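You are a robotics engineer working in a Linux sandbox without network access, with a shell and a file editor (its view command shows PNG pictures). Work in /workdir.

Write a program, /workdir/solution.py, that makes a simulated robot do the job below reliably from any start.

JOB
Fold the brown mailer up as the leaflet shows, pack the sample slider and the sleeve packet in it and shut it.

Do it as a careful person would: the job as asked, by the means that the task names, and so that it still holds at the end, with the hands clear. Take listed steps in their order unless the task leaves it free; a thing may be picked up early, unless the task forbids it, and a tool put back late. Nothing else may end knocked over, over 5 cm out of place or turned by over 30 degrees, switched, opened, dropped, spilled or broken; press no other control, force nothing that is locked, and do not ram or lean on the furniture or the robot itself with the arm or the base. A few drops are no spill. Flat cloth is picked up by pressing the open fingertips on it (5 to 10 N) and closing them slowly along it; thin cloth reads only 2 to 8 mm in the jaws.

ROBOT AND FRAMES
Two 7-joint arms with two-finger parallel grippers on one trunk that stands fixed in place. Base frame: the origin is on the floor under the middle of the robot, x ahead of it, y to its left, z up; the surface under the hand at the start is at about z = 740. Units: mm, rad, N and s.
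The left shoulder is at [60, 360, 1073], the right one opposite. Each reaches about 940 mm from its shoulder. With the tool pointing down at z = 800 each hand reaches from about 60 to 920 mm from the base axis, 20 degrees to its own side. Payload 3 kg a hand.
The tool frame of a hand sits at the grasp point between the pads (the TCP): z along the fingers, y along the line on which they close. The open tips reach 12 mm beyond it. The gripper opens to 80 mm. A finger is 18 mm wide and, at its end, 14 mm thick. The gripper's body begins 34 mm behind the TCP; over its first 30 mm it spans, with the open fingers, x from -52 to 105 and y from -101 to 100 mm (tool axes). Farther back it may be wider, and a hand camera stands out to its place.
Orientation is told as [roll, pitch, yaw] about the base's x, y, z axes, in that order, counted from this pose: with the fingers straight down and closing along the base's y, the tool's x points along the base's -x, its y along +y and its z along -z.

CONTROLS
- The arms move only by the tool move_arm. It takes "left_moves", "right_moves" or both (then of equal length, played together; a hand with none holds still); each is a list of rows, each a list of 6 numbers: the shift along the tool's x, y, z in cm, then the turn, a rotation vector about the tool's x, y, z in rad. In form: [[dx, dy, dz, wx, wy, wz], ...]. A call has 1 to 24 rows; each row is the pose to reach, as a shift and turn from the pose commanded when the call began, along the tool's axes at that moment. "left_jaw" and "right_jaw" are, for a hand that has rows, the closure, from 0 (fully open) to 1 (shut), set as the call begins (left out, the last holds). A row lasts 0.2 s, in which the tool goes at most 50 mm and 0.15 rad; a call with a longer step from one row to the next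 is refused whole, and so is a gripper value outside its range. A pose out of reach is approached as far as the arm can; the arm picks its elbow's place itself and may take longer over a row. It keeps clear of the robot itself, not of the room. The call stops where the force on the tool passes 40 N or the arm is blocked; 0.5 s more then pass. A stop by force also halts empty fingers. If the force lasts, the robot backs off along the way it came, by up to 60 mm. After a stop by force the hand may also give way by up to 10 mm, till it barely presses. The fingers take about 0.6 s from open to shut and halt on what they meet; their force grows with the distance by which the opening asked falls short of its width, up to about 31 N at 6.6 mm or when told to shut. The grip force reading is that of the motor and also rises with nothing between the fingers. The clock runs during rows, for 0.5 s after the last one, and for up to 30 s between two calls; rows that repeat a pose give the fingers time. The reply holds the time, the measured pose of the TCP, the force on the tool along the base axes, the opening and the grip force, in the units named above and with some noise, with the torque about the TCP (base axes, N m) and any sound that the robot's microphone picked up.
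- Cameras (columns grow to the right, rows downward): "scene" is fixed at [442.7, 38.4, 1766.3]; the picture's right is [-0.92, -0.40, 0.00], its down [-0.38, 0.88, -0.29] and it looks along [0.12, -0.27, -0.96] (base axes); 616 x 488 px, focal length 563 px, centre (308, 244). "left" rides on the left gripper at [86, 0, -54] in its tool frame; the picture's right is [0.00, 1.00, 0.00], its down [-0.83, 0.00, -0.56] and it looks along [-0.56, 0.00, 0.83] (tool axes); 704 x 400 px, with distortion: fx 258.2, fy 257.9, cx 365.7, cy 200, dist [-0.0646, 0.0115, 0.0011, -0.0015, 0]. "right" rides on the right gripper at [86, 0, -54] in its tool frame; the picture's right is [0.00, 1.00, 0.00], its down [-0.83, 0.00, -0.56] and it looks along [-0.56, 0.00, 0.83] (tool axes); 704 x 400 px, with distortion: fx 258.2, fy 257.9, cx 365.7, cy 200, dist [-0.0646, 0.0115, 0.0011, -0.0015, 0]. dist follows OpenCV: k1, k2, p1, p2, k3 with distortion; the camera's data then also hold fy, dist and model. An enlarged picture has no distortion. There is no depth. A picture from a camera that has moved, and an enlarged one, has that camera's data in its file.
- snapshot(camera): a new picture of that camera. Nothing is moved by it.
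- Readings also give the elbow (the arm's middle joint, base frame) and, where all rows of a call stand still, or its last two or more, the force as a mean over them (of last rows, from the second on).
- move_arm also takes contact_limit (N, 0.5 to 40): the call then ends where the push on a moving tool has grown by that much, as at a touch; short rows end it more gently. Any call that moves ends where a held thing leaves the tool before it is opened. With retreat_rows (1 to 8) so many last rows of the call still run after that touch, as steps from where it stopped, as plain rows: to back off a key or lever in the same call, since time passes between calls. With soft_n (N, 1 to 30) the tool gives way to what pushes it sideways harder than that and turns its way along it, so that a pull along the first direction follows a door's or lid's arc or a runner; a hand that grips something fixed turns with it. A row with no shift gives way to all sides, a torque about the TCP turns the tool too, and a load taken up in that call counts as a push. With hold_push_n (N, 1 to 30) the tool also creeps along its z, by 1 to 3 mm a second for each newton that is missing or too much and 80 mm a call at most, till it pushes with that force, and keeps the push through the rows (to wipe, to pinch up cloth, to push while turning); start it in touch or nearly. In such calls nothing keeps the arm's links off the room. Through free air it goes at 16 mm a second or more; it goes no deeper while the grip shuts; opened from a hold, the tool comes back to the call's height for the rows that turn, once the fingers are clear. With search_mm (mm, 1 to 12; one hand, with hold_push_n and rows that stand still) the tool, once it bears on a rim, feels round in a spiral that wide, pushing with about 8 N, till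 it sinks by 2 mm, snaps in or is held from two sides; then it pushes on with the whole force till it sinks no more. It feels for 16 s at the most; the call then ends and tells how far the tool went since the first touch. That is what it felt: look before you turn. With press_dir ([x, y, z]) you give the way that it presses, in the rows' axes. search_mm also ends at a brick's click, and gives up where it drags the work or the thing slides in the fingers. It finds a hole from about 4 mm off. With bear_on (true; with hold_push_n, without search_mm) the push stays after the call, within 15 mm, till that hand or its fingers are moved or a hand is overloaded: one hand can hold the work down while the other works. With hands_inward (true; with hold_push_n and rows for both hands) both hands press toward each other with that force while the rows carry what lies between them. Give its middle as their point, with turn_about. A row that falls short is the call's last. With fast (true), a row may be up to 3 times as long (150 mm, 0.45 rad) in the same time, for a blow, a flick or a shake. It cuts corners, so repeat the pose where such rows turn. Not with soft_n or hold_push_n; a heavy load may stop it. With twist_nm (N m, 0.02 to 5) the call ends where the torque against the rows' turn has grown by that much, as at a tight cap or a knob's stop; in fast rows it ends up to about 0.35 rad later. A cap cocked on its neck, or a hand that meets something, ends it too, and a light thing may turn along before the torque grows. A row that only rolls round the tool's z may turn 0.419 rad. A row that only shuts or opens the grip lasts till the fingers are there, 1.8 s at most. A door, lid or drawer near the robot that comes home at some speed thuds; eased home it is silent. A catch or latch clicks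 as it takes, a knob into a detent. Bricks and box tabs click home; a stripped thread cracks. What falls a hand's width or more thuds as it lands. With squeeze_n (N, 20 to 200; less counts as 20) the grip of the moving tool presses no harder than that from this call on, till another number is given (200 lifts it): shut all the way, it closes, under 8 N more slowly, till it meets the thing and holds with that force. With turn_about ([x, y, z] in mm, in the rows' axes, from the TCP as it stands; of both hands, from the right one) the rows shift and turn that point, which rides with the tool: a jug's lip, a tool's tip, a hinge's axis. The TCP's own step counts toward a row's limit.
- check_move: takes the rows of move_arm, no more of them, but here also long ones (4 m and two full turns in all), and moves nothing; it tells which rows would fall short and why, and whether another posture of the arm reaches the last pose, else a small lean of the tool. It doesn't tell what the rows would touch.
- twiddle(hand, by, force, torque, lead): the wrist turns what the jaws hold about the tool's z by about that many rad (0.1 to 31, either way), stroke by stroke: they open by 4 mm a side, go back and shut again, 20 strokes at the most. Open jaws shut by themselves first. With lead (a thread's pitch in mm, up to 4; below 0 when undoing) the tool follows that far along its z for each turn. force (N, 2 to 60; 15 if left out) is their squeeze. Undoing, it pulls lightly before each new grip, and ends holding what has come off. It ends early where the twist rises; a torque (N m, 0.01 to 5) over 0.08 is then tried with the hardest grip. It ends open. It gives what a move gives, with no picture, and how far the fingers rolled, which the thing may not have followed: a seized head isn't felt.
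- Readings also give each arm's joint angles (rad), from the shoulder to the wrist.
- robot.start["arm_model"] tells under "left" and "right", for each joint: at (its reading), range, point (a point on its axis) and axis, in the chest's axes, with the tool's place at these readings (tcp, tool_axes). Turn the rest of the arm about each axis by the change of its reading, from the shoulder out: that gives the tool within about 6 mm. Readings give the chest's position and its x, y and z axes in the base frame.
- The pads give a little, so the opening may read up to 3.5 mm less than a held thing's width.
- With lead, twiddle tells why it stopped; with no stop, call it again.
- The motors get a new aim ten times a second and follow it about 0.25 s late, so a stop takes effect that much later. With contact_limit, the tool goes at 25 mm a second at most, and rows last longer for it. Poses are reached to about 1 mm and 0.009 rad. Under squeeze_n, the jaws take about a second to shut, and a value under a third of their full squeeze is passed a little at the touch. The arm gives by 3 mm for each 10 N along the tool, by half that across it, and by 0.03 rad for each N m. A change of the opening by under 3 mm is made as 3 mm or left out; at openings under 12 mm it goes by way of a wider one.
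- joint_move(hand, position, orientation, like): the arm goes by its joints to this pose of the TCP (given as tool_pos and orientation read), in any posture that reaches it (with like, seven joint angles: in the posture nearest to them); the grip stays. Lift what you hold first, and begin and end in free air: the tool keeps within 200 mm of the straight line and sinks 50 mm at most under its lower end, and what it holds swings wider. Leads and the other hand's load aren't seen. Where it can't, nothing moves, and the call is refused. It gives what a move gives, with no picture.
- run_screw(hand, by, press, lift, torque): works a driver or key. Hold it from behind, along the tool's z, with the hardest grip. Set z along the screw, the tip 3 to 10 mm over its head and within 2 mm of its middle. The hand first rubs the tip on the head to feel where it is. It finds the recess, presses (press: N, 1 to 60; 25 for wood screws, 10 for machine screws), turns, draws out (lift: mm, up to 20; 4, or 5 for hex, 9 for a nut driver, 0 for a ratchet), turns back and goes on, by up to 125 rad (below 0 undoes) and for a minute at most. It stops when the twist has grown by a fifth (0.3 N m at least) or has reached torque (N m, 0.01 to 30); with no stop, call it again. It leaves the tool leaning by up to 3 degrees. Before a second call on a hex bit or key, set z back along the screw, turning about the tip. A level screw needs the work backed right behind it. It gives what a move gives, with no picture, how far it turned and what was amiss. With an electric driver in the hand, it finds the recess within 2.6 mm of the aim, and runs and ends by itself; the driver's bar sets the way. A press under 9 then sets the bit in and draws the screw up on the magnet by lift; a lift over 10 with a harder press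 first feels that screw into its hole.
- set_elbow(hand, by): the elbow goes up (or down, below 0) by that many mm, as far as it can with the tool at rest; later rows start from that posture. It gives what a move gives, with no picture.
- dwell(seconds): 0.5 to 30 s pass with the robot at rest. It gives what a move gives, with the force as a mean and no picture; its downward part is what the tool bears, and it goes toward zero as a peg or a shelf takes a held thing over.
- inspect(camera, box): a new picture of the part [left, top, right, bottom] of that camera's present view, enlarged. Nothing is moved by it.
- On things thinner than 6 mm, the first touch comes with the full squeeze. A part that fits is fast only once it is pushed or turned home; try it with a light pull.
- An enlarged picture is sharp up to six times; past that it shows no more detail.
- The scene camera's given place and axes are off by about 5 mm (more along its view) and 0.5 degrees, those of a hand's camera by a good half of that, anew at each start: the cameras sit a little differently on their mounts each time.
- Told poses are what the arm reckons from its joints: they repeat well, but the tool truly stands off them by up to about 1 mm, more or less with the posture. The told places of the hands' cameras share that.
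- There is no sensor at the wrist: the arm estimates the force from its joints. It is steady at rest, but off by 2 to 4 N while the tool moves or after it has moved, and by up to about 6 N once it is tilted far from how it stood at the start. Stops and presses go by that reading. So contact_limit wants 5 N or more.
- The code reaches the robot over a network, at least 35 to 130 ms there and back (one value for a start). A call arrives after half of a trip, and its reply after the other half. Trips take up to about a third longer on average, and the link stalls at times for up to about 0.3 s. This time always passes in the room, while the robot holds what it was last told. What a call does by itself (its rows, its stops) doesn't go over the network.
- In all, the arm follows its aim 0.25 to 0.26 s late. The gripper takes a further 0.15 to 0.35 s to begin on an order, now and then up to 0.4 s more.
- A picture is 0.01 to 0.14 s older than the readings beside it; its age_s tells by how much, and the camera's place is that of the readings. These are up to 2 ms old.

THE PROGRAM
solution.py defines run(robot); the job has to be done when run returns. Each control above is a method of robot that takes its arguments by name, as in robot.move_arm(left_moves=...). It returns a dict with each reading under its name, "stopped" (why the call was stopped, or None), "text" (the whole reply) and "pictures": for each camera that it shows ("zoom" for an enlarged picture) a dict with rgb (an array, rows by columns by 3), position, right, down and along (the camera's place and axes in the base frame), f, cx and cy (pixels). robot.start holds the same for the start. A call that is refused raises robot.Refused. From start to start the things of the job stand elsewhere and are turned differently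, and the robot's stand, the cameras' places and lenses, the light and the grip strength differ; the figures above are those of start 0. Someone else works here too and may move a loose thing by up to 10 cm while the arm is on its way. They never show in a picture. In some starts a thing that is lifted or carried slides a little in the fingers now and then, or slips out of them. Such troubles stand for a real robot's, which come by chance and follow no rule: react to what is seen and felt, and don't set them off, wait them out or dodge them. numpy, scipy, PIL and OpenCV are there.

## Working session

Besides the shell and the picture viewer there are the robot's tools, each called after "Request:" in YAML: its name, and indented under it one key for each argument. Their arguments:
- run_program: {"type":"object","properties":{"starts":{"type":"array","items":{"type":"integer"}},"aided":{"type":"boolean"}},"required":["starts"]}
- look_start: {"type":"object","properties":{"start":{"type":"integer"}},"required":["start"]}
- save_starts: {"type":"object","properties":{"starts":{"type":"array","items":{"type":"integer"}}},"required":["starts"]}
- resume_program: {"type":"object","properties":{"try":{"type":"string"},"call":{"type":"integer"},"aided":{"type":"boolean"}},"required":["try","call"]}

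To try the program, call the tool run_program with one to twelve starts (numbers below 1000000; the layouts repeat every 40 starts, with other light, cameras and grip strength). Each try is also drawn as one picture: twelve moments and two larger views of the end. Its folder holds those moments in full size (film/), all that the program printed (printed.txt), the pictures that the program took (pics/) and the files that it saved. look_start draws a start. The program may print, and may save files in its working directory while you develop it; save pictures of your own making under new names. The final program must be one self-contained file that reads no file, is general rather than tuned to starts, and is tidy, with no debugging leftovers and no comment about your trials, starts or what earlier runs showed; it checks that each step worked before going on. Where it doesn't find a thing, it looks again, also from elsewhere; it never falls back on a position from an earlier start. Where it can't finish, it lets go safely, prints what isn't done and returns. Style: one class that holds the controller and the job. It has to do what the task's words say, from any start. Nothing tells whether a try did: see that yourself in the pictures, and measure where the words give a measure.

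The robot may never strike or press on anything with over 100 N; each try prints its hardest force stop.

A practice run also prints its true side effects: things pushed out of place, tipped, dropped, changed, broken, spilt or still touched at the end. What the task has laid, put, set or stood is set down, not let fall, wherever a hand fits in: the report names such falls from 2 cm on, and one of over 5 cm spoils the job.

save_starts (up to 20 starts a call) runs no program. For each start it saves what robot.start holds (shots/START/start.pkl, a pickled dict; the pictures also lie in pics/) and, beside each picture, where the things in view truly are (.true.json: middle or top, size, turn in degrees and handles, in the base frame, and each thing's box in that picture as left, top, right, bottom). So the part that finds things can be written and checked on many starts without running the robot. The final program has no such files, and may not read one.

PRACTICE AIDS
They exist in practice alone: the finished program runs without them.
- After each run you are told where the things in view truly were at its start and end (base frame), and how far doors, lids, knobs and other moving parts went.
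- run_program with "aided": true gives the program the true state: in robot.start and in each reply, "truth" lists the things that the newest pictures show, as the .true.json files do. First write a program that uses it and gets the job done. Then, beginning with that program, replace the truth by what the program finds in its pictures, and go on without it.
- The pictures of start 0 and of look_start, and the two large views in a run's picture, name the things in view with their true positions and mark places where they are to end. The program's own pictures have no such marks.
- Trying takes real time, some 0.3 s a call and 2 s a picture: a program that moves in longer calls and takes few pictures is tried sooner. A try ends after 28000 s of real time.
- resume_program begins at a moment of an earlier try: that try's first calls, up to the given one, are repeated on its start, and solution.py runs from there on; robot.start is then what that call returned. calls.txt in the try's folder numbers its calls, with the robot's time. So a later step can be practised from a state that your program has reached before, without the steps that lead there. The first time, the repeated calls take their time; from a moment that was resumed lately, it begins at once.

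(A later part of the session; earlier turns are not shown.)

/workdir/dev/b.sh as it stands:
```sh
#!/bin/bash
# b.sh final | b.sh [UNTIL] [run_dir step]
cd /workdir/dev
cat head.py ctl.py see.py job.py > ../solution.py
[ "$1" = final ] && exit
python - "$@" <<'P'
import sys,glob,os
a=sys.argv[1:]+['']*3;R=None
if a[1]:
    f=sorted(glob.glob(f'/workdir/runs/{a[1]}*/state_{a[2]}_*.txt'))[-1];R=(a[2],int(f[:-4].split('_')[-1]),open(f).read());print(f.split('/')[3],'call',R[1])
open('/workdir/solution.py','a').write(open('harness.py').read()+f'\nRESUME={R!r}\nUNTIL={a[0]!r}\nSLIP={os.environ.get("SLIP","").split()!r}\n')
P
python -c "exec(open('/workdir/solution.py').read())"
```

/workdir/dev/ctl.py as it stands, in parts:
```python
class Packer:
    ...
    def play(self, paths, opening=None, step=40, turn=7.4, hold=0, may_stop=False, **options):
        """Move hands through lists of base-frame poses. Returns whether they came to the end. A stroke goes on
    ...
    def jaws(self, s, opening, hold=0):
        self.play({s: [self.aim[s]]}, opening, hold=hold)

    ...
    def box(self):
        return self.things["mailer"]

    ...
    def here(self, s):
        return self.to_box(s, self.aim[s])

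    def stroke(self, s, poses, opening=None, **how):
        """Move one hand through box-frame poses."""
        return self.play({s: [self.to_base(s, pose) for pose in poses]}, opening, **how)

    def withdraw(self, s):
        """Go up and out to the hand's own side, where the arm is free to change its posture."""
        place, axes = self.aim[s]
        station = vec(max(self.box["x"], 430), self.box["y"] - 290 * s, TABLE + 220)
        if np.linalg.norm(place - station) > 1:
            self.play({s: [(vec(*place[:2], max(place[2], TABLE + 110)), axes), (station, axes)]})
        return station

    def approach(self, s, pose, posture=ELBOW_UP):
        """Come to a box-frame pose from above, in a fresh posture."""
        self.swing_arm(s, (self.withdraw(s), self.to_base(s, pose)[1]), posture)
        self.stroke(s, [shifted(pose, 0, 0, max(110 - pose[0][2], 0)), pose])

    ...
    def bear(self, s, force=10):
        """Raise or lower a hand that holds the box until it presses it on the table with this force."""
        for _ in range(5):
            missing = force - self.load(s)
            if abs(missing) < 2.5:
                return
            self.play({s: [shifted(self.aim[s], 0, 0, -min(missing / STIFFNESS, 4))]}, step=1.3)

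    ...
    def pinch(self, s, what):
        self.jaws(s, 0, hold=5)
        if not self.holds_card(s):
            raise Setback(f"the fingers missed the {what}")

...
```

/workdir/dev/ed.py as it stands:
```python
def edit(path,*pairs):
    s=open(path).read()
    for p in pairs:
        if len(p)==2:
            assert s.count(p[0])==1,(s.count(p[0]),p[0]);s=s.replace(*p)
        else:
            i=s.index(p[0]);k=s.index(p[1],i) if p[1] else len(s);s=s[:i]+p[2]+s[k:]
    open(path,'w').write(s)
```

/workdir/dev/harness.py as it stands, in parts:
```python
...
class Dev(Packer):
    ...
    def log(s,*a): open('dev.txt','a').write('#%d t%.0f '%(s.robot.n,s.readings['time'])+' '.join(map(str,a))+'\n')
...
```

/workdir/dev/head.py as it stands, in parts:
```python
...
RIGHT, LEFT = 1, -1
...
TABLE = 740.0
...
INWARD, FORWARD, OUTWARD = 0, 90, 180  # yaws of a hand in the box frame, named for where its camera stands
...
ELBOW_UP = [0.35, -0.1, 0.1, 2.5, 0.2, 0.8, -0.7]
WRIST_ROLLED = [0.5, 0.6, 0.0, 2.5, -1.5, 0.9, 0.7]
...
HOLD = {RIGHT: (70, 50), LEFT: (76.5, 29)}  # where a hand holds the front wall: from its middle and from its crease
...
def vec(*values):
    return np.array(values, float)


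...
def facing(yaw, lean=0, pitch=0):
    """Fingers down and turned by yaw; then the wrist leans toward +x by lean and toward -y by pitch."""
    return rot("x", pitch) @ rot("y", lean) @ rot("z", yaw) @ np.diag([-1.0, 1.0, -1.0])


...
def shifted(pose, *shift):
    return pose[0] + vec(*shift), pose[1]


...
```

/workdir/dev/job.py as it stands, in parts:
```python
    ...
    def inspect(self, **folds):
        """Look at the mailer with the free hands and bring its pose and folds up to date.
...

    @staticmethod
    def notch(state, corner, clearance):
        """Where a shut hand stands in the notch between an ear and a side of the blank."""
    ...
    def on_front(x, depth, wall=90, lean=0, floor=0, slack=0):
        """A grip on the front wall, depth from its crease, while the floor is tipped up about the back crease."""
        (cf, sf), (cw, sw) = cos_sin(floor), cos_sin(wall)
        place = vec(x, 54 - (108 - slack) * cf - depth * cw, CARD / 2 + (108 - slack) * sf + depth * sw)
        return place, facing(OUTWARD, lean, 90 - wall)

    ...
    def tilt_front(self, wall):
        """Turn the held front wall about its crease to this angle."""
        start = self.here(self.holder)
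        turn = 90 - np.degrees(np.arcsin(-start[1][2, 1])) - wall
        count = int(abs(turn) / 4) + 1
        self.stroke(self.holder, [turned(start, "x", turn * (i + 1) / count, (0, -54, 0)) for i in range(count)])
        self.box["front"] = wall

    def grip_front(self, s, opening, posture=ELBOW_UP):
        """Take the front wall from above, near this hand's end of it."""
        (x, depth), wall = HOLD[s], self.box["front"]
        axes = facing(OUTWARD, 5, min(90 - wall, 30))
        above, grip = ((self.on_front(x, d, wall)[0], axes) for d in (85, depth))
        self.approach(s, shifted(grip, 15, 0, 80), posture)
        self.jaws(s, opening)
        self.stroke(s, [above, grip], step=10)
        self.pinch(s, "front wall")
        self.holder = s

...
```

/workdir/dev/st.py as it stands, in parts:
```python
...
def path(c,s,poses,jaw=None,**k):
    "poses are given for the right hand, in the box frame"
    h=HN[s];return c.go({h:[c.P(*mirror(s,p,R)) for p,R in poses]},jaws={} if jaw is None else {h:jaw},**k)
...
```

```bash
cd /workdir && cut -c1-220 runs/079_start3/dev.txt | head -20; python - <<'P'
import json
L=[json.loads(l) for l in open('/workdir/runs/079_start3/log.txt')]
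for r in L[-26:]: print(r['n'],[round(x) for x in r['left_tool_pos']],[round(x) for x in r['right_tool_pos']],r['right_orientation'],[round(x,1) for x in r['right_joint angles']],round(r['right_finger_gap']))
P
```

```text
#132 t232 LOST true-est(-4.0 17.8 z1 5.1) front=48
#133 t234 RETRY Setback('the front wall slipped out of the fingers') at fold_ears:925 > approach:274 > withdraw:269 > play:205 true-est(-4.0 17.8 z1 5.1) 
#165 t296     sticks left front ear 0.04
#176 t325 fold_earsL Lbe~91(92) sh0.70 true-est(-3.6 -1.4 z2 -0.3) front=89 Lfe=90 Lbe=92
#179 t332 LOST true-est(-4.6 11.9 z1 3.7) front=48
#180 t333 RETRY Setback('the front wall slipped out of the fingers') at fold_ears:924 > hold:968 > tilt_front:946 > stroke:262 > play:205 true-est(-4.6 11.9 z1 3.7) 
#213 t390   ! right hand out of reach, approached as far as the arm can: row 6 (row 6: joint 5, 6 at its end (1 is at the shoulder); short by 30.0 mm and 0.017 rad)
#213 t390 RETRY Setback('a pose is out of reach') at fold_ears:924 > hold:972 > stroke:262 > play:216 true-est(-3.1 0.3 z2 0.5) front=84 back=71
#215 t393   ! right hand out of reach, approached as far as the arm can: row 1 (row 1: joint 5, 6 at its end (1 is at the shoulder); short by 8.0 mm and 0.0 rad)
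#217 t395   ! right hand out of reach, approached as far as the arm can: row 2 (row 2: joint 5, 6 at its end (1 is at the shoulder); short by 30.0 mm and 0.0 rad)
#219 t397   ! right hand out of reach, approached as far as the arm can: row 1 (row 1: joint 5, 6 at its end (1 is at the shoulder); short by 8.0 mm and 0.0 rad)
#220 t398   ! right hand out of reach, approached as far as the arm can: row 2 (row 2: joint 5, 6 at its end (1 is at the shoulder); short by 24.0 mm and 0.017 rad)
#222 t401   ! right hand out of reach, approached as far as the arm can: row 1 (row 1: joint 5, 6 at its end (1 is at the shoulder); short by 8.0 mm and 0.0 rad)
#223 t402   ! right hand out of reach, approached as far as the arm can: row 2 (row 2: joint 5, 6 at its end (1 is at the shoulder); short by 21.0 mm and 0.0 rad)
#223 t402 FAILED Setback('a pose is out of reach') at recover:1229 > inspect:1299 > inspect:603 > withdraw:269 > play:216 grip 34 true-est(-3.1 0.3 z2 0.5) 
197 [366, 178, 1090] [388, -82, 783] [-0.545, -0.077, 1.818] [0.8, 0.4, -0.1, 2.5, -2.6, 0.2, 1.5] 3
198 [366, 178, 1090] [419, -75, 792] [0.0, -0.087, 1.773] [0.8, 0.7, -0.2, 1.9, -2.8, -0.6, 1.6] 3
199 [366, 178, 1090] [419, -75, 791] [-0.002, -0.085, 1.772] [0.8, 0.7, -0.2, 1.9, -2.7, -0.6, 1.6] 3
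200 [366, 178, 1090] [419, -75, 791] [-0.002, -0.085, 1.772] [0.8, 0.7, -0.2, 1.9, -2.7, -0.6, 1.6] 3
201 [457, 294, 960] [419, -75, 791] [-0.002, -0.085, 1.772] [0.8, 0.7, -0.2, 1.9, -2.7, -0.6, 1.6] 3
202 [378, 183, 1091] [419, -75, 791] [-0.003, -0.086, 1.773] [0.8, 0.7, -0.2, 1.9, -2.7, -0.6, 1.6] 3
203 [378, 183, 1091] [419, -75, 791] [-0.003, -0.087, 1.771] [0.8, 0.7, -0.2, 1.9, -2.7, -0.6, 1.6] 3
205 [378, 183, 1091] [415, -76, 790] [-0.091, -0.087, 1.779] [0.8, 0.6, -0.3, 2.0, -2.7, -0.5, 1.6] 3
206 [458, 293, 960] [414, -76, 790] [-0.091, -0.085, 1.779] [0.8, 0.6, -0.3, 2.0, -2.7, -0.5, 1.6] 3
207 [458, 293, 960] [414, -76, 790] [-0.091, -0.087, 1.779] [0.8, 0.6, -0.3, 2.0, -2.7, -0.5, 1.6] 3
208 [384, 81, 851] [415, -76, 790] [-0.091, -0.087, 1.779] [0.8, 0.6, -0.3, 2.0, -2.7, -0.5, 1.6] 3
209 [384, 81, 851] [415, -76, 790] [-0.091, -0.087, 1.779] [0.8, 0.6, -0.3, 2.0, -2.7, -0.5, 1.6] 3
210 [387, 67, 772] [415, -76, 790] [-0.091, -0.089, 1.779] [0.8, 0.6, -0.3, 2.0, -2.7, -0.5, 1.5] 3
211 [388, 67, 772] [415, -76, 790] [-0.089, -0.089, 1.778] [0.8, 0.6, -0.3, 2.0, -2.7, -0.5, 1.5] 3
212 [388, 66, 772] [415, -76, 790] [-0.087, -0.089, 1.778] [0.8, 0.6, -0.3, 2.0, -2.7, -0.5, 1.5] 16
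213 [388, 66, 772] [437, -196, 886] [-0.101, -0.089, 1.782] [0.6, 0.3, -0.3, 2.2, -2.9, -0.6, 1.4] 16
214 [388, 66, 772] [437, -196, 886] [-0.099, -0.089, 1.782] [0.6, 0.3, -0.3, 2.2, -2.9, -0.6, 1.4] 30
215 [388, 67, 772] [436, -197, 891] [-0.108, -0.085, 1.782] [0.6, 0.3, -0.3, 2.2, -2.9, -0.6, 1.5] 30
216 [388, 66, 772] [436, -197, 891] [-0.108, -0.085, 1.782] [0.6, 0.3, -0.3, 2.2, -2.9, -0.6, 1.5] 30
217 [388, 66, 772] [437, -204, 895] [-0.111, -0.094, 1.782] [0.5, 0.3, -0.3, 2.2, -2.9, -0.6, 1.4] 30
218 [388, 66, 772] [437, -204, 895] [-0.111, -0.094, 1.782] [0.5, 0.3, -0.3, 2.2, -2.9, -0.6, 1.4] 44
219 [388, 66, 772] [436, -205, 900] [-0.121, -0.091, 1.784] [0.6, 0.3, -0.3, 2.2, -2.9, -0.6, 1.4] 44
220 [388, 66, 772] [438, -215, 906] [-0.131, -0.096, 1.785] [0.5, 0.2, -0.3, 2.2, -2.9, -0.6, 1.4] 44
221 [388, 66, 772] [438, -215, 906] [-0.131, -0.096, 1.785] [0.5, 0.2, -0.3, 2.2, -2.9, -0.6, 1.4] 58
222 [388, 66, 772] [436, -216, 910] [-0.14, -0.094, 1.777] [0.5, 0.2, -0.3, 2.2, -2.9, -0.6, 1.4] 58
223 [388, 66, 772] [437, -224, 914] [-0.148, -0.093, 1.779] [0.5, 0.2, -0.3, 2.2, -2.9, -0.6, 1.4] 58
```

```bash
cd /workdir/dev && python - <<'P'
import sys; sys.path.insert(0,'/workdir/dev')
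from ed import edit
edit('ctl.py',
('''            self.play({s: [(vec(*place[:2], max(place[2], TABLE + 110)), axes), (station, axes)]})
''','''            self.play({s: [(vec(*place[:2], max(place[2], TABLE + 110)), axes), (station, axes)]}, may_stop=True)
'''))
edit('job.py',
('    def grip_front(self, s, opening','    @staticmethod\n    def lower_tip','''    def straddle_front(self, s, opening, posture=ELBOW_UP):
        """Lower the open fingers over the front wall, near this hand's end of it."""
        (x, depth), wall = HOLD[s], self.box["front"]
        axes = facing(OUTWARD, 5, min(90 - wall, 15))
        above, grip = ((self.on_front(x, d, wall)[0], axes) for d in (85, depth))
        self.approach(s, shifted(grip, 15, 0, 80), posture)
        self.jaws(s, opening)
        self.stroke(s, [above, grip], step=10)

    def hold(self, s):
        """See to it that this hand, and this hand alone, holds the unfinished box."""
        if not self.holder:
            self.straddle_front(RIGHT, 36, WRIST_ROLLED)
            self.jaws(RIGHT, 12, hold=3)
            self.stroke(RIGHT, [self.on_front(*HOLD[RIGHT], 90, 5)], step=4, turn=2)
            self.pinch(RIGHT, "front wall")
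            self.holder = RIGHT
            self.bear(RIGHT)
            self.inspect(front=(90, 1))
        if self.holder != s:
            self.tilt_front(85 if s == LEFT else 90)
            self.straddle_front(s, 16)
            self.pinch(s, "front wall")
            self.holder, old = s, self.here(-s)
            self.jaws(-s, 16)
            self.stroke(-s, [shifted(old, 0, 0, 60)])
            self.stroke(-s, [shifted(old, 150, 0, 110)], may_stop=True)
            self.bear(s)
            self.inspect()

'''))
P
SLIP="fold_earsL fold_earsR roll_sideR raise_sideL" ./b.sh let_go 078_start3 fold_earsL
```

```text
078_start3 call 129
```

Request:
resume_program:
  try: "078_start3"
  call: 129
  aided: true

```text
start 3: the program ran to its end; ended at 762 s after 291 calls; force stops 0; side effects: none; picture: runs/080_start3/film.png
truly, at the start (base frame, mm): brown mailer middle [489.0, -90.0, 741.0], turned -85.0 degrees; sample slider middle [486.0, 279.0, 749.0], turned 120.0 degrees; brown mailer inside top [493.0, -90.0, 743.0], turned -85.0 degrees; sleeve packet middle [628.0, -354.0, 749.0], turned -131.0 degrees; brown mailer right wall top middle [503.0, -249.0, 741.0], turned to 0.0 degrees (shut 90.0, open 0.0); brown mailer right outer wall middle [500.0, -215.0, 741.0], turned to -0.0 degrees (shut 90.0, open 0.0); brown mailer right inner wall middle [506.0, -283.0, 741.0], turned to 0.0 degrees (shut 90.0, open 0.0); brown mailer right front ear middle [415.0, -210.0, 741.0], turned to -0.0 degrees (shut 90.0, open 0.0); brown mailer left back ear middle [564.0, 30.0, 741.0], turned to 0.0 degrees (shut 90.0, open 0.0); brown mailer left lid wing middle [650.0, 29.0, 741.0], turned to 0.0 degrees (shut 90.0, open 0.0);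 brown mailer left inner wall middle [473.0, 103.0, 741.0], turned to 0.0 degrees (shut 90.0, open 0.0); brown mailer left wall top middle [476.0, 69.0, 741.0], turned to 0.0 degrees (shut 90.0, open 0.0); brown mailer right back ear middle [583.0, -196.0, 741.0], turned to 0.0 degrees (shut 90.0, open 0.0); brown mailer left outer wall middle [479.0, 35.0, 741.0], turned to -0.0 degrees (shut 90.0, open 0.0); brown mailer front wall middle [404.0, -97.0, 741.0], turned to 0.0 degrees (shut 90.0, open 0.0); brown mailer back wall middle [575.0, -83.0, 741.0], turned to -0.0 degrees (shut 90.0, open 0.0)
truly, at the end (base frame, mm): brown mailer middle [471.0, 3.0, 741.0], turned -82.0 degrees; sample slider middle [538.0, 309.0, 749.0], turned 120.0 degrees; brown mailer inside top [475.0, 4.0, 743.0], turned -82.0 degrees; sleeve packet middle [628.0, -354.0, 749.0], turned -131.0 degrees; brown mailer tuck flap middle [528.0, 11.0, 937.0], turned to 0.1 degrees (shut 90.0, open 0.0); brown mailer left lid wing middle [512.0, 115.0, 857.0], turned to 0.1 degrees (shut 90.0, open 0.0); brown mailer right lid wing middle [541.0, -93.0, 857.0], turned to -1.1 degrees (shut 90.0, open 0.0); brown mailer left wall top middle [458.0, 93.0, 805.0], turned to 89.2 degrees (shut 90.0, open 0.0); brown mailer right wall top middle [483.0, -86.0, 805.0], turned to 87.9 degrees (shut 90.0, open 0.0); brown mailer lid middle [526.0, 11.0, 857.0], turned to -0.8 degrees (shut 90.0, open 0.0); brown mailer left outer wall middle [458.0, 96.0, 773.0], turned to 89.6 degrees (shut 90.0, open 0.0); brown mailer left inner wall middle [459.0, 89.0, 774.0], turned to 90.2 degrees (shut 90.0, open 0.0); brown mailer right outer wall middle [484.0, -89.0, 773.0], turned to 89.6 degrees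 (shut 90.0, open 0.0); brown mailer right inner wall middle [483.0, -82.0, 774.0], turned to 91.5 degrees (shut 90.0, open 0.0); brown mailer front wall middle [417.0, -4.0, 773.0], turned to 90.3 degrees (shut 90.0, open 0.0); brown mailer back wall middle [525.0, 11.0, 773.0], turned to 89.5 degrees (shut 90.0, open 0.0)
truly, parts that move: brown mailer right wall top turns from 90 (shut) to 0 (open) degrees: 0 at the start, 0 to 89.4 on the way, 87.9 at the end; brown mailer right outer wall turns from 90 (shut) to 0 (open) degrees: -0 at the start, -0 to 90.1 on the way, 89.6 at the end; brown mailer right inner wall turns from 90 (shut) to 0 (open) degrees: 0 at the start, 0 to 110.3 on the way, 91.5 at the end; brown mailer right front ear turns from 90 (shut) to 0 (open) degrees: -0 at the start, -0 to 154.8 on the way, 89.5 at the end; brown mailer left back ear turns from 90 (shut) to 0 (open) degrees: 0 at the start, -0.1 to 158.2 on the way, 89.5 at the end; brown mailer left lid wing turns from 90 (shut) to 0 (open) degrees: 0 at the start, 0 to 0.2 on the way, 0.1 at the end; brown mailer left inner wall turns from 90 (shut) to 0 (open) degrees: 0 at the start, 0 to 108.2 on the way, 90.2 at the end; brown mailer left wall top turns from 90 (shut) to 0 (open) degrees: 0 at the start, 0 to 99.1 on the way, 89.2 at the end
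Trying again: the front wall slipped out of the fingers.
Trying again: the front wall slipped out of the fingers.
Trying again: the front wall slipped out of the fingers.
Trying again: the front wall slipped out of the fingers.
OK
```

```bash
cd /workdir && cut -c1-220 runs/080_start3/dev.txt | head -30
```

```text
#132 t232 LOST true-est(-4.0 17.8 z1 5.1) front=48
#133 t234 RETRY Setback('the front wall slipped out of the fingers') at fold_ears:925 > approach:274 > withdraw:269 > play:205 true-est(-4.0 17.8 z1 5.1) 
#166 t299     sticks left front ear 0.07
#178 t331 fold_earsL front~90(83) Lbe~91(90) sh0.66 true-est(-2.5 1.4 z2 0.3) front=83 back=72 Lfe=93 Lbe=90
#181 t338 LOST true-est(-3.6 8.6 z1 2.3) front=48 back=73
#182 t338 RETRY Setback('the front wall slipped out of the fingers') at fold_ears:924 > hold:969 > tilt_front:946 > stroke:262 > play:205 true-est(-3.6 8.6 z1 2.3) 
#200 t368   ! stopped in row 5 (right hand): the held thing left the tool; the commanded pose is now the measured one
#232 t429     sticks right front ear 0.00
#243 t460 fold_earsR Rbe~91(93) sh0.77 true-est(-0.8 -1.1 z2 0.0) Rfe=88 front=84 Rbe=93 back=69 Lfe=91
#257 t484 raise_sideR Router~46(46) sh0.79 true-est(-0.7 -1.3 z2 -0.1) Router=46
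#260 t491 LOST true-est(0.9 7.6 z1 -3.1) front=48 back=71
#261 t492 RETRY Setback('the front wall slipped out of the fingers') at roll_side:1032 > square_up:1014 > tilt_front:946 > stroke:262 > play:205 true-est(0.9 7.6 z1 -3.1) 
#328 t611   ! heard: click, click
#339 t626 roll_sideR  sh0.71 true-est(0.0 -0.9 z2 0.0) front=90 Router=90 Rtop=88 Rbe=90 back=88 Rinner=91 Lbe=87
#342 t633 LOST true-est(-1.0 -0.8 z1 0.0) 
#343 t634 RETRY Setback('the front wall slipped out of the fingers') at raise_side:993 > hold:969 > tilt_front:946 > stroke:262 > play:205 true-est(-1.0 -0.8 z1 0.0) 
#381 t695 raise_sideL Louter~46(47) sh0.77 true-est(-3.1 -0.5 z2 0.2) Louter=47 Lbe=90
#396 t723   ! heard: click, click
#409 t746 roll_sideL  sh0.74 true-est(-4.4 -0.2 z2 0.4) Louter=90 Linner=90 Ltop=89
#419 t762 let_go  sh0.99 true-est(-1.2 -0.0 z1 0.1) 
#419 t762 OK grip 33.7 edge 348.0
```

```bash
cd /workdir/dev && ./b.sh && tail -3 ../solution.py
```

```text
RESUME=None
UNTIL=''
SLIP=[]
```

Request:
run_program:
  starts: [40,41,42,43,44,45,46,47,49,50,51,53]
  aided: true

```text
start 40: the program ran to its end; ended at 864 s after 434 calls; force stops 0; side effects: none; picture: runs/081_start40/film.png
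truly, at the start (base frame, mm): brown mailer middle [585.0, -96.0, 741.0], turned -168.0 degrees; sample slider middle [597.0, 146.0, 749.0], turned -123.0 degrees; brown mailer inside top [586.0, -100.0, 743.0], turned -168.0 degrees; sleeve packet middle [521.0, -442.0, 749.0], turned -84.0 degrees; brown mailer right lid wing middle [519.0, -284.0, 741.0], turned to 0.0 degrees (shut 90.0, open 0.0); brown mailer tuck flap middle [639.0, -340.0, 741.0], turned to -0.0 degrees (shut 90.0, open 0.0); brown mailer front wall middle [567.0, -13.0, 741.0], turned to 0.0 degrees (shut 90.0, open 0.0); brown mailer right back ear middle [492.0, -203.0, 741.0], turned to 0.0 degrees (shut 90.0, open 0.0); brown mailer lid middle [622.0, -262.0, 741.0], turned to -0.0 degrees (shut 90.0, open 0.0); brown mailer right front ear middle [456.0, -38.0, 741.0], turned to -0.0 degrees (shut 90.0, open 0.0); brown mailer left front ear middle [679.0, 10.0, 741.0], turned to -0.0 degrees (shut 90.0, open 0.0); brown mailer back wall middle [604.0, -180.0, 741.0], turned to -0.0 degrees (shut 90.0, open 0.0); brown mailer right wall top middle [429.0, -130.0, 741.0], turned to -0.0 degrees (shut 90.0, open 0.0); brown mailer right outer wall middle [463.0, -123.0, 741.0], turned to -0.0 degrees (shut 90.0, open 0.0); brown mailer right inner wall middle [396.0, -138.0, 741.0], turned to -0.0 degrees (shut 90.0, open 0.0); brown mailer left lid wing middle [724.0, -239.0, 741.0], turned to 0.0 degrees (shut 90.0, open 0.0)
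truly, at the end (base frame, mm): brown mailer right wall top middle [399.0, 5.0, 805.0], turned to 87.9 degrees (shut 90.0, open 0.0); brown mailer lid middle [489.0, 4.0, 802.0], turned to 91.4 degrees (shut 90.0, open 0.0); brown mailer front wall middle [489.0, 59.0, 773.0], turned to 89.5 degrees (shut 90.0, open 0.0); brown mailer tuck flap middle [489.0, 56.0, 772.0], turned to 88.2 degrees (shut 90.0, open 0.0); brown mailer back wall middle [489.0, -48.0, 773.0], turned to 90.8 degrees (shut 90.0, open 0.0); brown mailer right lid wing middle [406.0, 4.0, 779.0], turned to 89.0 degrees (shut 90.0, open 0.0); brown mailer right inner wall middle [402.0, 5.0, 774.0], turned to 91.4 degrees (shut 90.0, open 0.0); brown mailer right outer wall middle [395.0, 5.0, 773.0], turned to 89.6 degrees (shut 90.0, open 0.0); brown mailer left wall top middle [579.0, 5.0, 805.0], turned to 88.8 degrees (shut 90.0, open 0.0); brown mailer left inner wall middle [575.0, 5.0, 774.0], turned to 90.6 degrees (shut 90.0, open 0.0); brown mailer left outer wall middle [582.0, 5.0, 773.0], turned to 89.6 degrees (shut 90.0, open 0.0)
truly, parts that move: brown mailer right lid wing turns from 90 (shut) to 0 (open) degrees: 0 at the start, -1.3 to 158.7 on the way, 89 at the end; brown mailer tuck flap turns from 90 (shut) to 0 (open) degrees: -0 at the start, -0 to 105.5 on the way, 88.2 at the end; brown mailer front wall turns from 90 (shut) to 0 (open) degrees: 0 at the start, -3 to 98.2 on the way, 89.5 at the end; brown mailer right back ear turns from 90 (shut) to 0 (open) degrees: 0 at the start, -0.1 to 160.4 on the way, 89.5 at the end; brown mailer lid turns from 90 (shut) to 0 (open) degrees: -0 at the start, -4.4 to 91.4 on the way, 91.4 at the end; brown mailer right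 front ear turns from 90 (shut) to 0 (open) degrees: -0 at the start, -0 to 155.4 on the way, 89.5 at the end; brown mailer left front ear turns from 90 (shut) to 0 (open) degrees: -0 at the start, -0 to 157.7 on the way, 89.5 at the end; brown mailer back wall turns from 90 (shut) to 0 (open) degrees: -0 at the start, -0 to 137.6 on the way, 90.8 at the end
OK

start 41: the program ran to its end; ended at 902 s after 470 calls; force stops 0; side effects: none; picture: runs/081_start41/film.png
truly, at the start (base frame, mm): brown mailer middle [559.0, 3.0, 741.0], turned -170.0 degrees; sample slider middle [496.0, 214.0, 749.0], turned -14.0 degrees; brown mailer inside top [560.0, -1.0, 743.0], turned -170.0 degrees; sleeve packet middle [485.0, -307.0, 749.0], turned 72.0 degrees; brown mailer tuck flap middle [604.0, -243.0, 741.0], turned to -0.0 degrees (shut 90.0, open 0.0); brown mailer lid middle [590.0, -164.0, 741.0], turned to -0.0 degrees (shut 90.0, open 0.0); brown mailer left lid wing middle [693.0, -145.0, 741.0], turned to 0.0 degrees (shut 90.0, open 0.0); brown mailer right lid wing middle [486.0, -183.0, 741.0], turned to 0.0 degrees (shut 90.0, open 0.0); brown mailer back wall middle [575.0, -82.0, 741.0], turned to -0.0 degrees (shut 90.0, open 0.0); brown mailer front wall middle [544.0, 86.0, 741.0], turned to 0.0 degrees (shut 90.0, open 0.0); brown mailer left back ear middle [686.0, -60.0, 741.0], turned to 0.0 degrees (shut 90.0, open 0.0); brown mailer right back ear middle [463.0, -101.0, 741.0], turned to 0.0 degrees (shut 90.0, open 0.0); brown mailer left front ear middle [656.0, 106.0, 741.0], turned to -0.0 degrees (shut 90.0, open 0.0); brown mailer right front ear middle [432.0, 65.0, 741.0], turned to -0.0 degrees (shut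 90.0, open 0.0); leaflet middle [902.0, -97.0, 873.0], turned -95.0 degrees; brown mailer left outer wall middle [682.0, 25.0, 741.0], turned to -0.0 degrees (shut 90.0, open 0.0)
truly, at the end (base frame, mm): brown mailer right wall top middle [401.0, 3.0, 805.0], turned to 87.9 degrees (shut 90.0, open 0.0); brown mailer lid middle [491.0, 2.0, 803.0], turned to 91.0 degrees (shut 90.0, open 0.0); brown mailer front wall middle [491.0, 57.0, 773.0], turned to 89.5 degrees (shut 90.0, open 0.0); brown mailer tuck flap middle [491.0, 54.0, 773.0], turned to 88.6 degrees (shut 90.0, open 0.0); brown mailer back wall middle [491.0, -50.0, 773.0], turned to 90.9 degrees (shut 90.0, open 0.0); brown mailer right lid wing middle [409.0, 1.0, 780.0], turned to 90.9 degrees (shut 90.0, open 0.0); brown mailer right outer wall middle [398.0, 3.0, 773.0], turned to 89.6 degrees (shut 90.0, open 0.0); brown mailer left wall top middle [581.0, 4.0, 805.0], turned to 88.8 degrees (shut 90.0, open 0.0); brown mailer left inner wall middle [577.0, 4.0, 774.0], turned to 90.6 degrees (shut 90.0, open 0.0); brown mailer left outer wall middle [585.0, 4.0, 773.0], turned to 89.6 degrees (shut 90.0, open 0.0)
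truly, parts that move: brown mailer tuck flap turns from 90 (shut) to 0 (open) degrees: -0 at the start, -0 to 109.6 on the way, 88.6 at the end; brown mailer lid turns from 90 (shut) to 0 (open) degrees: -0 at the start, -4.4 to 91 on the way, 91 at the end; brown mailer left lid wing turns from 90 (shut) to 0 (open) degrees: 0 at the start, -0.4 to 159.1 on the way, 90.8 at the end; brown mailer right lid wing turns from 90 (shut) to 0 (open) degrees: 0 at the start, -1.3 to 158.5 on the way, 90.9 at the end; brown mailer back wall turns from 90 (shut) to 0 (open) degrees: -0 at the start, -0 to 137.6 on the way, 90.9 at the end; brown mailer front wall turns from 90 (shut) to 0 (open) degrees: 0 at the start, -3.3 to 98.7 on the way, 89.5 at the end; brown mailer left back ear turns from 90 (shut) to 0 (open) degrees: 0 at the start, -0.1 to 158 on the way, 89.5 at the end; brown mailer right back ear turns from 90 (shut) to 0 (open) degrees: 0 at the start, -0.3 to 160 on the way, 89.5 at the end
Trying again: the packet slipped out of the fingers.
OK

start 42: the program ran to its end; ended at 838 s after 430 calls; force stops 0; side effects: none; picture: runs/081_start42/film.png
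truly, at the start (base frame, mm): brown mailer middle [555.0, 36.0, 741.0], turned -158.0 degrees; sample slider middle [558.0, 264.0, 749.0], turned -95.0 degrees; brown mailer inside top [556.0, 32.0, 743.0], turned -158.0 degrees; sleeve packet middle [632.0, -302.0, 749.0], turned -132.0 degrees; brown mailer left front ear middle [629.0, 156.0, 741.0], turned to -0.0 degrees (shut 90.0, open 0.0); brown mailer front wall middle [523.0, 115.0, 741.0], turned to 0.0 degrees (shut 90.0, open 0.0); brown mailer right lid wing middle [520.0, -161.0, 741.0], turned to 0.0 degrees (shut 90.0, open 0.0); brown mailer right back ear middle [480.0, -84.0, 741.0], turned to 0.0 degrees (shut 90.0, open 0.0); brown mailer left outer wall middle [671.0, 82.0, 741.0], turned to -0.0 degrees (shut 90.0, open 0.0); brown mailer left wall top middle [703.0, 95.0, 741.0], turned to 0.0 degrees (shut 90.0, open 0.0); brown mailer lid middle [618.0, -122.0, 741.0], turned to -0.0 degrees (shut 90.0, open 0.0); brown mailer left inner wall middle [735.0, 108.0, 741.0], turned to 0.0 degrees (shut 90.0, open 0.0); brown mailer back wall middle [587.0, -44.0, 741.0], turned to -0.0 degrees (shut 90.0, open 0.0); brown mailer tuck flap middle [647.0, -196.0, 741.0], turned to -0.0 degrees (shut 90.0, open 0.0); brown mailer right outer wall middle [439.0, -10.0, 741.0], turned to -0.0 degrees (shut 90.0, open 0.0); brown mailer right wall top middle [406.0, -23.0, 741.0], turned to 0.0 degrees (shut 90.0, open 0.0)
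truly, at the end (base frame, mm): brown mailer right wall top middle [399.0, 3.0, 805.0], turned to 88.6 degrees (shut 90.0, open 0.0); brown mailer lid middle [489.0, 3.0, 803.0], turned to 91.3 degrees (shut 90.0, open 0.0); brown mailer front wall middle [489.0, 58.0, 773.0], turned to 89.5 degrees (shut 90.0, open 0.0); brown mailer tuck flap middle [489.0, 55.0, 772.0], turned to 88.3 degrees (shut 90.0, open 0.0); brown mailer back wall middle [490.0, -50.0, 773.0], turned to 90.8 degrees (shut 90.0, open 0.0); brown mailer right lid wing middle [408.0, 2.0, 779.0], turned to 90.3 degrees (shut 90.0, open 0.0); brown mailer right outer wall middle [396.0, 3.0, 773.0], turned to 89.6 degrees (shut 90.0, open 0.0); brown mailer left wall top middle [580.0, 5.0, 805.0], turned to 88.7 degrees (shut 90.0, open 0.0); brown mailer left inner wall middle [576.0, 5.0, 774.0], turned to 90.6 degrees (shut 90.0, open 0.0); brown mailer left outer wall middle [583.0, 5.0, 773.0], turned to 89.6 degrees (shut 90.0, open 0.0)
truly, parts that move: brown mailer left front ear turns from 90 (shut) to 0 (open) degrees: -0 at the start, -0 to 159.2 on the way, 89.5 at the end; brown mailer front wall turns from 90 (shut) to 0 (open) degrees: 0 at the start, -3.8 to 98.1 on the way, 89.5 at the end; brown mailer right lid wing turns from 90 (shut) to 0 (open) degrees: 0 at the start, -1.3 to 158.2 on the way, 90.3 at the end; brown mailer right back ear turns from 90 (shut) to 0 (open) degrees: 0 at the start, -0.5 to 158.7 on the way, 89.5 at the end; brown mailer left outer wall turns from 90 (shut) to 0 (open) degrees: -0 at the start, -0 to 90.4 on the way, 89.6 at the end; brown mailer left wall top turns from 90 (shut) to 0 (open) degrees: 0 at the start, 0 to 99.2 on the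 way, 88.7 at the end; brown mailer lid turns from 90 (shut) to 0 (open) degrees: -0 at the start, -4.1 to 91.3 on the way, 91.3 at the end; brown mailer left inner wall turns from 90 (shut) to 0 (open) degrees: 0 at the start, 0 to 109.3 on the way, 90.6 at the end
OK

start 43: the program ran to its end; ended at 848 s after 423 calls; force stops 0; side effects: none; picture: runs/081_start43/film.png
truly, at the start (base frame, mm): brown mailer middle [489.0, -90.0, 741.0], turned -85.0 degrees; sample slider middle [486.0, 279.0, 749.0], turned 120.0 degrees; brown mailer inside top [493.0, -90.0, 743.0], turned -85.0 degrees; sleeve packet middle [628.0, -354.0, 749.0], turned -131.0 degrees; brown mailer right inner wall middle [506.0, -283.0, 741.0], turned to 0.0 degrees (shut 90.0, open 0.0); brown mailer right wall top middle [503.0, -249.0, 741.0], turned to 0.0 degrees (shut 90.0, open 0.0); brown mailer right outer wall middle [500.0, -215.0, 741.0], turned to -0.0 degrees (shut 90.0, open 0.0); brown mailer right back ear middle [583.0, -196.0, 741.0], turned to 0.0 degrees (shut 90.0, open 0.0); brown mailer right front ear middle [415.0, -210.0, 741.0], turned to -0.0 degrees (shut 90.0, open 0.0); brown mailer right lid wing middle [667.0, -181.0, 741.0], turned to 0.0 degrees (shut 90.0, open 0.0); brown mailer left inner wall middle [473.0, 103.0, 741.0], turned to 0.0 degrees (shut 90.0, open 0.0); brown mailer back wall middle [575.0, -83.0, 741.0], turned to -0.0 degrees (shut 90.0, open 0.0); brown mailer left back ear middle [564.0, 30.0, 741.0], turned to 0.0 degrees (shut 90.0, open 0.0); brown mailer left lid wing middle [650.0, 29.0, 741.0], turned to 0.0 degrees (shut 90.0, open 0.0); brown mailer left wall top middle [476.0, 69.0,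 741.0], turned to 0.0 degrees (shut 90.0, open 0.0); brown mailer lid middle [658.0, -76.0, 741.0], turned to -0.0 degrees (shut 90.0, open 0.0)
truly, at the end (base frame, mm): brown mailer right wall top middle [400.0, 3.0, 805.0], turned to 88.6 degrees (shut 90.0, open 0.0); brown mailer lid middle [490.0, 3.0, 803.0], turned to 91.3 degrees (shut 90.0, open 0.0); brown mailer front wall middle [490.0, 58.0, 773.0], turned to 89.5 degrees (shut 90.0, open 0.0); brown mailer tuck flap middle [490.0, 55.0, 772.0], turned to 88.2 degrees (shut 90.0, open 0.0); brown mailer back wall middle [490.0, -50.0, 773.0], turned to 90.8 degrees (shut 90.0, open 0.0); brown mailer right lid wing middle [409.0, 2.0, 779.0], turned to 91.7 degrees (shut 90.0, open 0.0); brown mailer right outer wall middle [396.0, 3.0, 773.0], turned to 89.6 degrees (shut 90.0, open 0.0); brown mailer left wall top middle [580.0, 4.0, 805.0], turned to 84.8 degrees (shut 90.0, open 0.0); brown mailer left inner wall middle [576.0, 4.0, 774.0], turned to 94.5 degrees (shut 90.0, open 0.0); brown mailer left outer wall middle [583.0, 4.0, 773.0], turned to 89.6 degrees (shut 90.0, open 0.0)
truly, parts that move: brown mailer right inner wall turns from 90 (shut) to 0 (open) degrees: 0 at the start, 0 to 110.1 on the way, 90.7 at the end; brown mailer right wall top turns from 90 (shut) to 0 (open) degrees: 0 at the start, 0 to 99 on the way, 88.6 at the end; brown mailer right outer wall turns from 90 (shut) to 0 (open) degrees: -0 at the start, -3 to 90.4 on the way, 89.6 at the end; brown mailer right back ear turns from 90 (shut) to 0 (open) degrees: 0 at the start, -0.1 to 158.9 on the way, 89.5 at the end; brown mailer right front ear turns from 90 (shut) to 0 (open) degrees: -0 at the start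, -0 to 156.3 on the way, 89.5 at the end; brown mailer right lid wing turns from 90 (shut) to 0 (open) degrees: 0 at the start, -1.4 to 160.3 on the way, 91.7 at the end; brown mailer left inner wall turns from 90 (shut) to 0 (open) degrees: 0 at the start, 0 to 108.6 on the way, 94.5 at the end; brown mailer back wall turns from 90 (shut) to 0 (open) degrees: -0 at the start, -0 to 137.7 on the way, 90.8 at the end
OK

start 44: the program ran to its end; ended at 811 s after 416 calls; force stops 0; side effects: none; picture: runs/081_start44/film.png
truly, at the start (base frame, mm): brown mailer middle [638.0, -115.0, 741.0], turned -117.0 degrees; sample slider middle [673.0, 302.0, 749.0], turned 160.0 degrees; brown mailer inside top [641.0, -117.0, 743.0], turned -117.0 degrees; sleeve packet middle [749.0, -396.0, 749.0], turned -71.0 degrees; brown mailer right inner wall middle [548.0, -287.0, 741.0], turned to 0.0 degrees (shut 90.0, open 0.0); brown mailer right wall top middle [564.0, -257.0, 741.0], turned to 0.0 degrees (shut 90.0, open 0.0); brown mailer right back ear middle [660.0, -255.0, 741.0], turned to 0.0 degrees (shut 90.0, open 0.0); brown mailer right outer wall middle [580.0, -226.0, 741.0], turned to -0.0 degrees (shut 90.0, open 0.0); brown mailer right lid wing middle [740.0, -286.0, 741.0], turned to 0.0 degrees (shut 90.0, open 0.0); brown mailer right front ear middle [511.0, -177.0, 741.0], turned to -0.0 degrees (shut 90.0, open 0.0); brown mailer back wall middle [714.0, -154.0, 741.0], turned to -0.0 degrees (shut 90.0, open 0.0); brown mailer lid middle [788.0, -193.0, 741.0], turned to -0.0 degrees (shut 90.0, open 0.0); brown mailer front wall middle [562.0, -76.0, 741.0], turned to 0.0 degrees (shut 90.0, open 0.0); brown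 mailer tuck flap middle [859.0, -230.0, 741.0], turned to -0.0 degrees (shut 90.0, open 0.0); brown mailer left front ear middle [615.0, 25.0, 741.0], turned to -0.0 degrees (shut 90.0, open 0.0); brown mailer left back ear middle [764.0, -53.0, 741.0], turned to 0.0 degrees (shut 90.0, open 0.0)
truly, at the end (base frame, mm): brown mailer middle [529.0, 4.0, 741.0], turned -180.0 degrees; brown mailer right wall top middle [439.0, 3.0, 805.0], turned to 88.2 degrees (shut 90.0, open 0.0); brown mailer lid middle [529.0, 3.0, 803.0], turned to 91.2 degrees (shut 90.0, open 0.0); brown mailer front wall middle [529.0, 58.0, 773.0], turned to 89.5 degrees (shut 90.0, open 0.0); brown mailer tuck flap middle [529.0, 55.0, 773.0], turned to 88.4 degrees (shut 90.0, open 0.0); brown mailer back wall middle [530.0, -50.0, 773.0], turned to 90.9 degrees (shut 90.0, open 0.0); brown mailer right lid wing middle [448.0, 2.0, 779.0], turned to 90.3 degrees (shut 90.0, open 0.0); brown mailer right outer wall middle [436.0, 3.0, 773.0], turned to 89.6 degrees (shut 90.0, open 0.0); brown mailer left wall top middle [620.0, 4.0, 805.0], turned to 88.6 degrees (shut 90.0, open 0.0); brown mailer left inner wall middle [616.0, 4.0, 774.0], turned to 90.7 degrees (shut 90.0, open 0.0); brown mailer left outer wall middle [623.0, 4.0, 773.0], turned to 89.6 degrees (shut 90.0, open 0.0)
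truly, parts that move: brown mailer right inner wall turns from 90 (shut) to 0 (open) degrees: 0 at the start, 0 to 109.5 on the way, 91.1 at the end; brown mailer right wall top turns from 90 (shut) to 0 (open) degrees: 0 at the start, 0 to 98.9 on the way, 88.2 at the end; brown mailer right back ear turns from 90 (shut) to 0 (open) degrees: 0 at the start, -0.5 to 160.1 on the way, 89.5 at the end; brown mailer right outer wall turns from 90 (shut) to 0 (open) degrees: -0 at the start, -2.4 to 90.4 on the way, 89.6 at the end; brown mailer right lid wing turns from 90 (shut) to 0 (open) degrees: 0 at the start, -1.4 to 157.9 on the way, 90.3 at the end; brown mailer right front ear turns from 90 (shut) to 0 (open) degrees: -0 at the start, -0 to 155 on the way, 89.5 at the end; brown mailer back wall turns from 90 (shut) to 0 (open) degrees: -0 at the start, -0 to 137.8 on the way, 90.9 at the end; brown mailer lid turns from 90 (shut) to 0 (open) degrees: -0 at the start, -4.7 to 91.2 on the way, 91.2 at the end
OK

start 45: the program ran to its end; ended at 825 s after 428 calls; force stops 0; side effects: none; picture: runs/081_start45/film.png
truly, at the start (base frame, mm): brown mailer middle [499.0, 80.0, 741.0], turned -94.0 degrees; sample slider middle [541.0, 364.0, 749.0], turned -24.0 degrees; brown mailer inside top [503.0, 79.0, 743.0], turned -94.0 degrees; sleeve packet middle [634.0, -273.0, 749.0], turned 96.0 degrees; brown mailer left wall top middle [512.0, 239.0, 741.0], turned to 0.0 degrees (shut 90.0, open 0.0); brown mailer left inner wall middle [514.0, 273.0, 741.0], turned to 0.0 degrees (shut 90.0, open 0.0); brown mailer left outer wall middle [509.0, 204.0, 741.0], turned to -0.0 degrees (shut 90.0, open 0.0); brown mailer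 left back ear middle [592.0, 187.0, 741.0], turned to 0.0 degrees (shut 90.0, open 0.0); brown mailer left lid wing middle [677.0, 172.0, 741.0], turned to 0.0 degrees (shut 90.0, open 0.0); brown mailer left front ear middle [424.0, 200.0, 741.0], turned to -0.0 degrees (shut 90.0, open 0.0); brown mailer back wall middle [585.0, 73.0, 741.0], turned to -0.0 degrees (shut 90.0, open 0.0); brown mailer right back ear middle [575.0, -40.0, 741.0], turned to 0.0 degrees (shut 90.0, open 0.0); brown mailer right inner wall middle [485.0, -114.0, 741.0], turned to 0.0 degrees (shut 90.0, open 0.0); brown mailer right lid wing middle [661.0, -38.0, 741.0], turned to 0.0 degrees (shut 90.0, open 0.0); brown mailer right wall top middle [487.0, -80.0, 741.0], turned to 0.0 degrees (shut 90.0, open 0.0); brown mailer lid middle [668.0, 67.0, 741.0], turned to -0.0 degrees (shut 90.0, open 0.0)
truly, at the end (base frame, mm): brown mailer right wall top middle [400.0, 4.0, 805.0], turned to 89.2 degrees (shut 90.0, open 0.0); brown mailer lid middle [490.0, 3.0, 803.0], turned to 91.0 degrees (shut 90.0, open 0.0); brown mailer front wall middle [490.0, 58.0, 773.0], turned to 89.5 degrees (shut 90.0, open 0.0); brown mailer tuck flap middle [490.0, 55.0, 773.0], turned to 88.6 degrees (shut 90.0, open 0.0); brown mailer back wall middle [490.0, -50.0, 773.0], turned to 90.8 degrees (shut 90.0, open 0.0); brown mailer right lid wing middle [408.0, 2.0, 780.0], turned to 90.7 degrees (shut 90.0, open 0.0); brown mailer right outer wall middle [396.0, 4.0, 773.0], turned to 89.6 degrees (shut 90.0, open 0.0); brown mailer left wall top middle [580.0, 4.0, 805.0], turned to 89.0 degrees (shut 90.0, open 0.0); brown mailer left inner wall middle [576.0, 4.0, 774.0], turned to 90.3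 degrees (shut 90.0, open 0.0); brown mailer left outer wall middle [583.0, 4.0, 773.0], turned to 89.6 degrees (shut 90.0, open 0.0)
truly, parts that move: brown mailer left wall top turns from 90 (shut) to 0 (open) degrees: 0 at the start, 0 to 98.4 on the way, 89 at the end; brown mailer left inner wall turns from 90 (shut) to 0 (open) degrees: 0 at the start, 0 to 106.4 on the way, 90.3 at the end; brown mailer left outer wall turns from 90 (shut) to 0 (open) degrees: -0 at the start, -0.1 to 90.4 on the way, 89.6 at the end; brown mailer left back ear turns from 90 (shut) to 0 (open) degrees: 0 at the start, 0 to 161.2 on the way, 89.5 at the end; brown mailer left lid wing turns from 90 (shut) to 0 (open) degrees: 0 at the start, 0 to 160.9 on the way, 91.9 at the end; brown mailer left front ear turns from 90 (shut) to 0 (open) degrees: -0 at the start, -0 to 158.7 on the way, 89.5 at the end; brown mailer back wall turns from 90 (shut) to 0 (open) degrees: -0 at the start, -0 to 137.7 on the way, 90.8 at the end; brown mailer right back ear turns from 90 (shut) to 0 (open) degrees: 0 at the start, -0.3 to 160.2 on the way, 89.5 at the end
OK

start 46: the program ran to its end; ended at 886 s after 469 calls; force stops 1, the hardest at 40 N; side effects: none; picture: runs/081_start46/film.png
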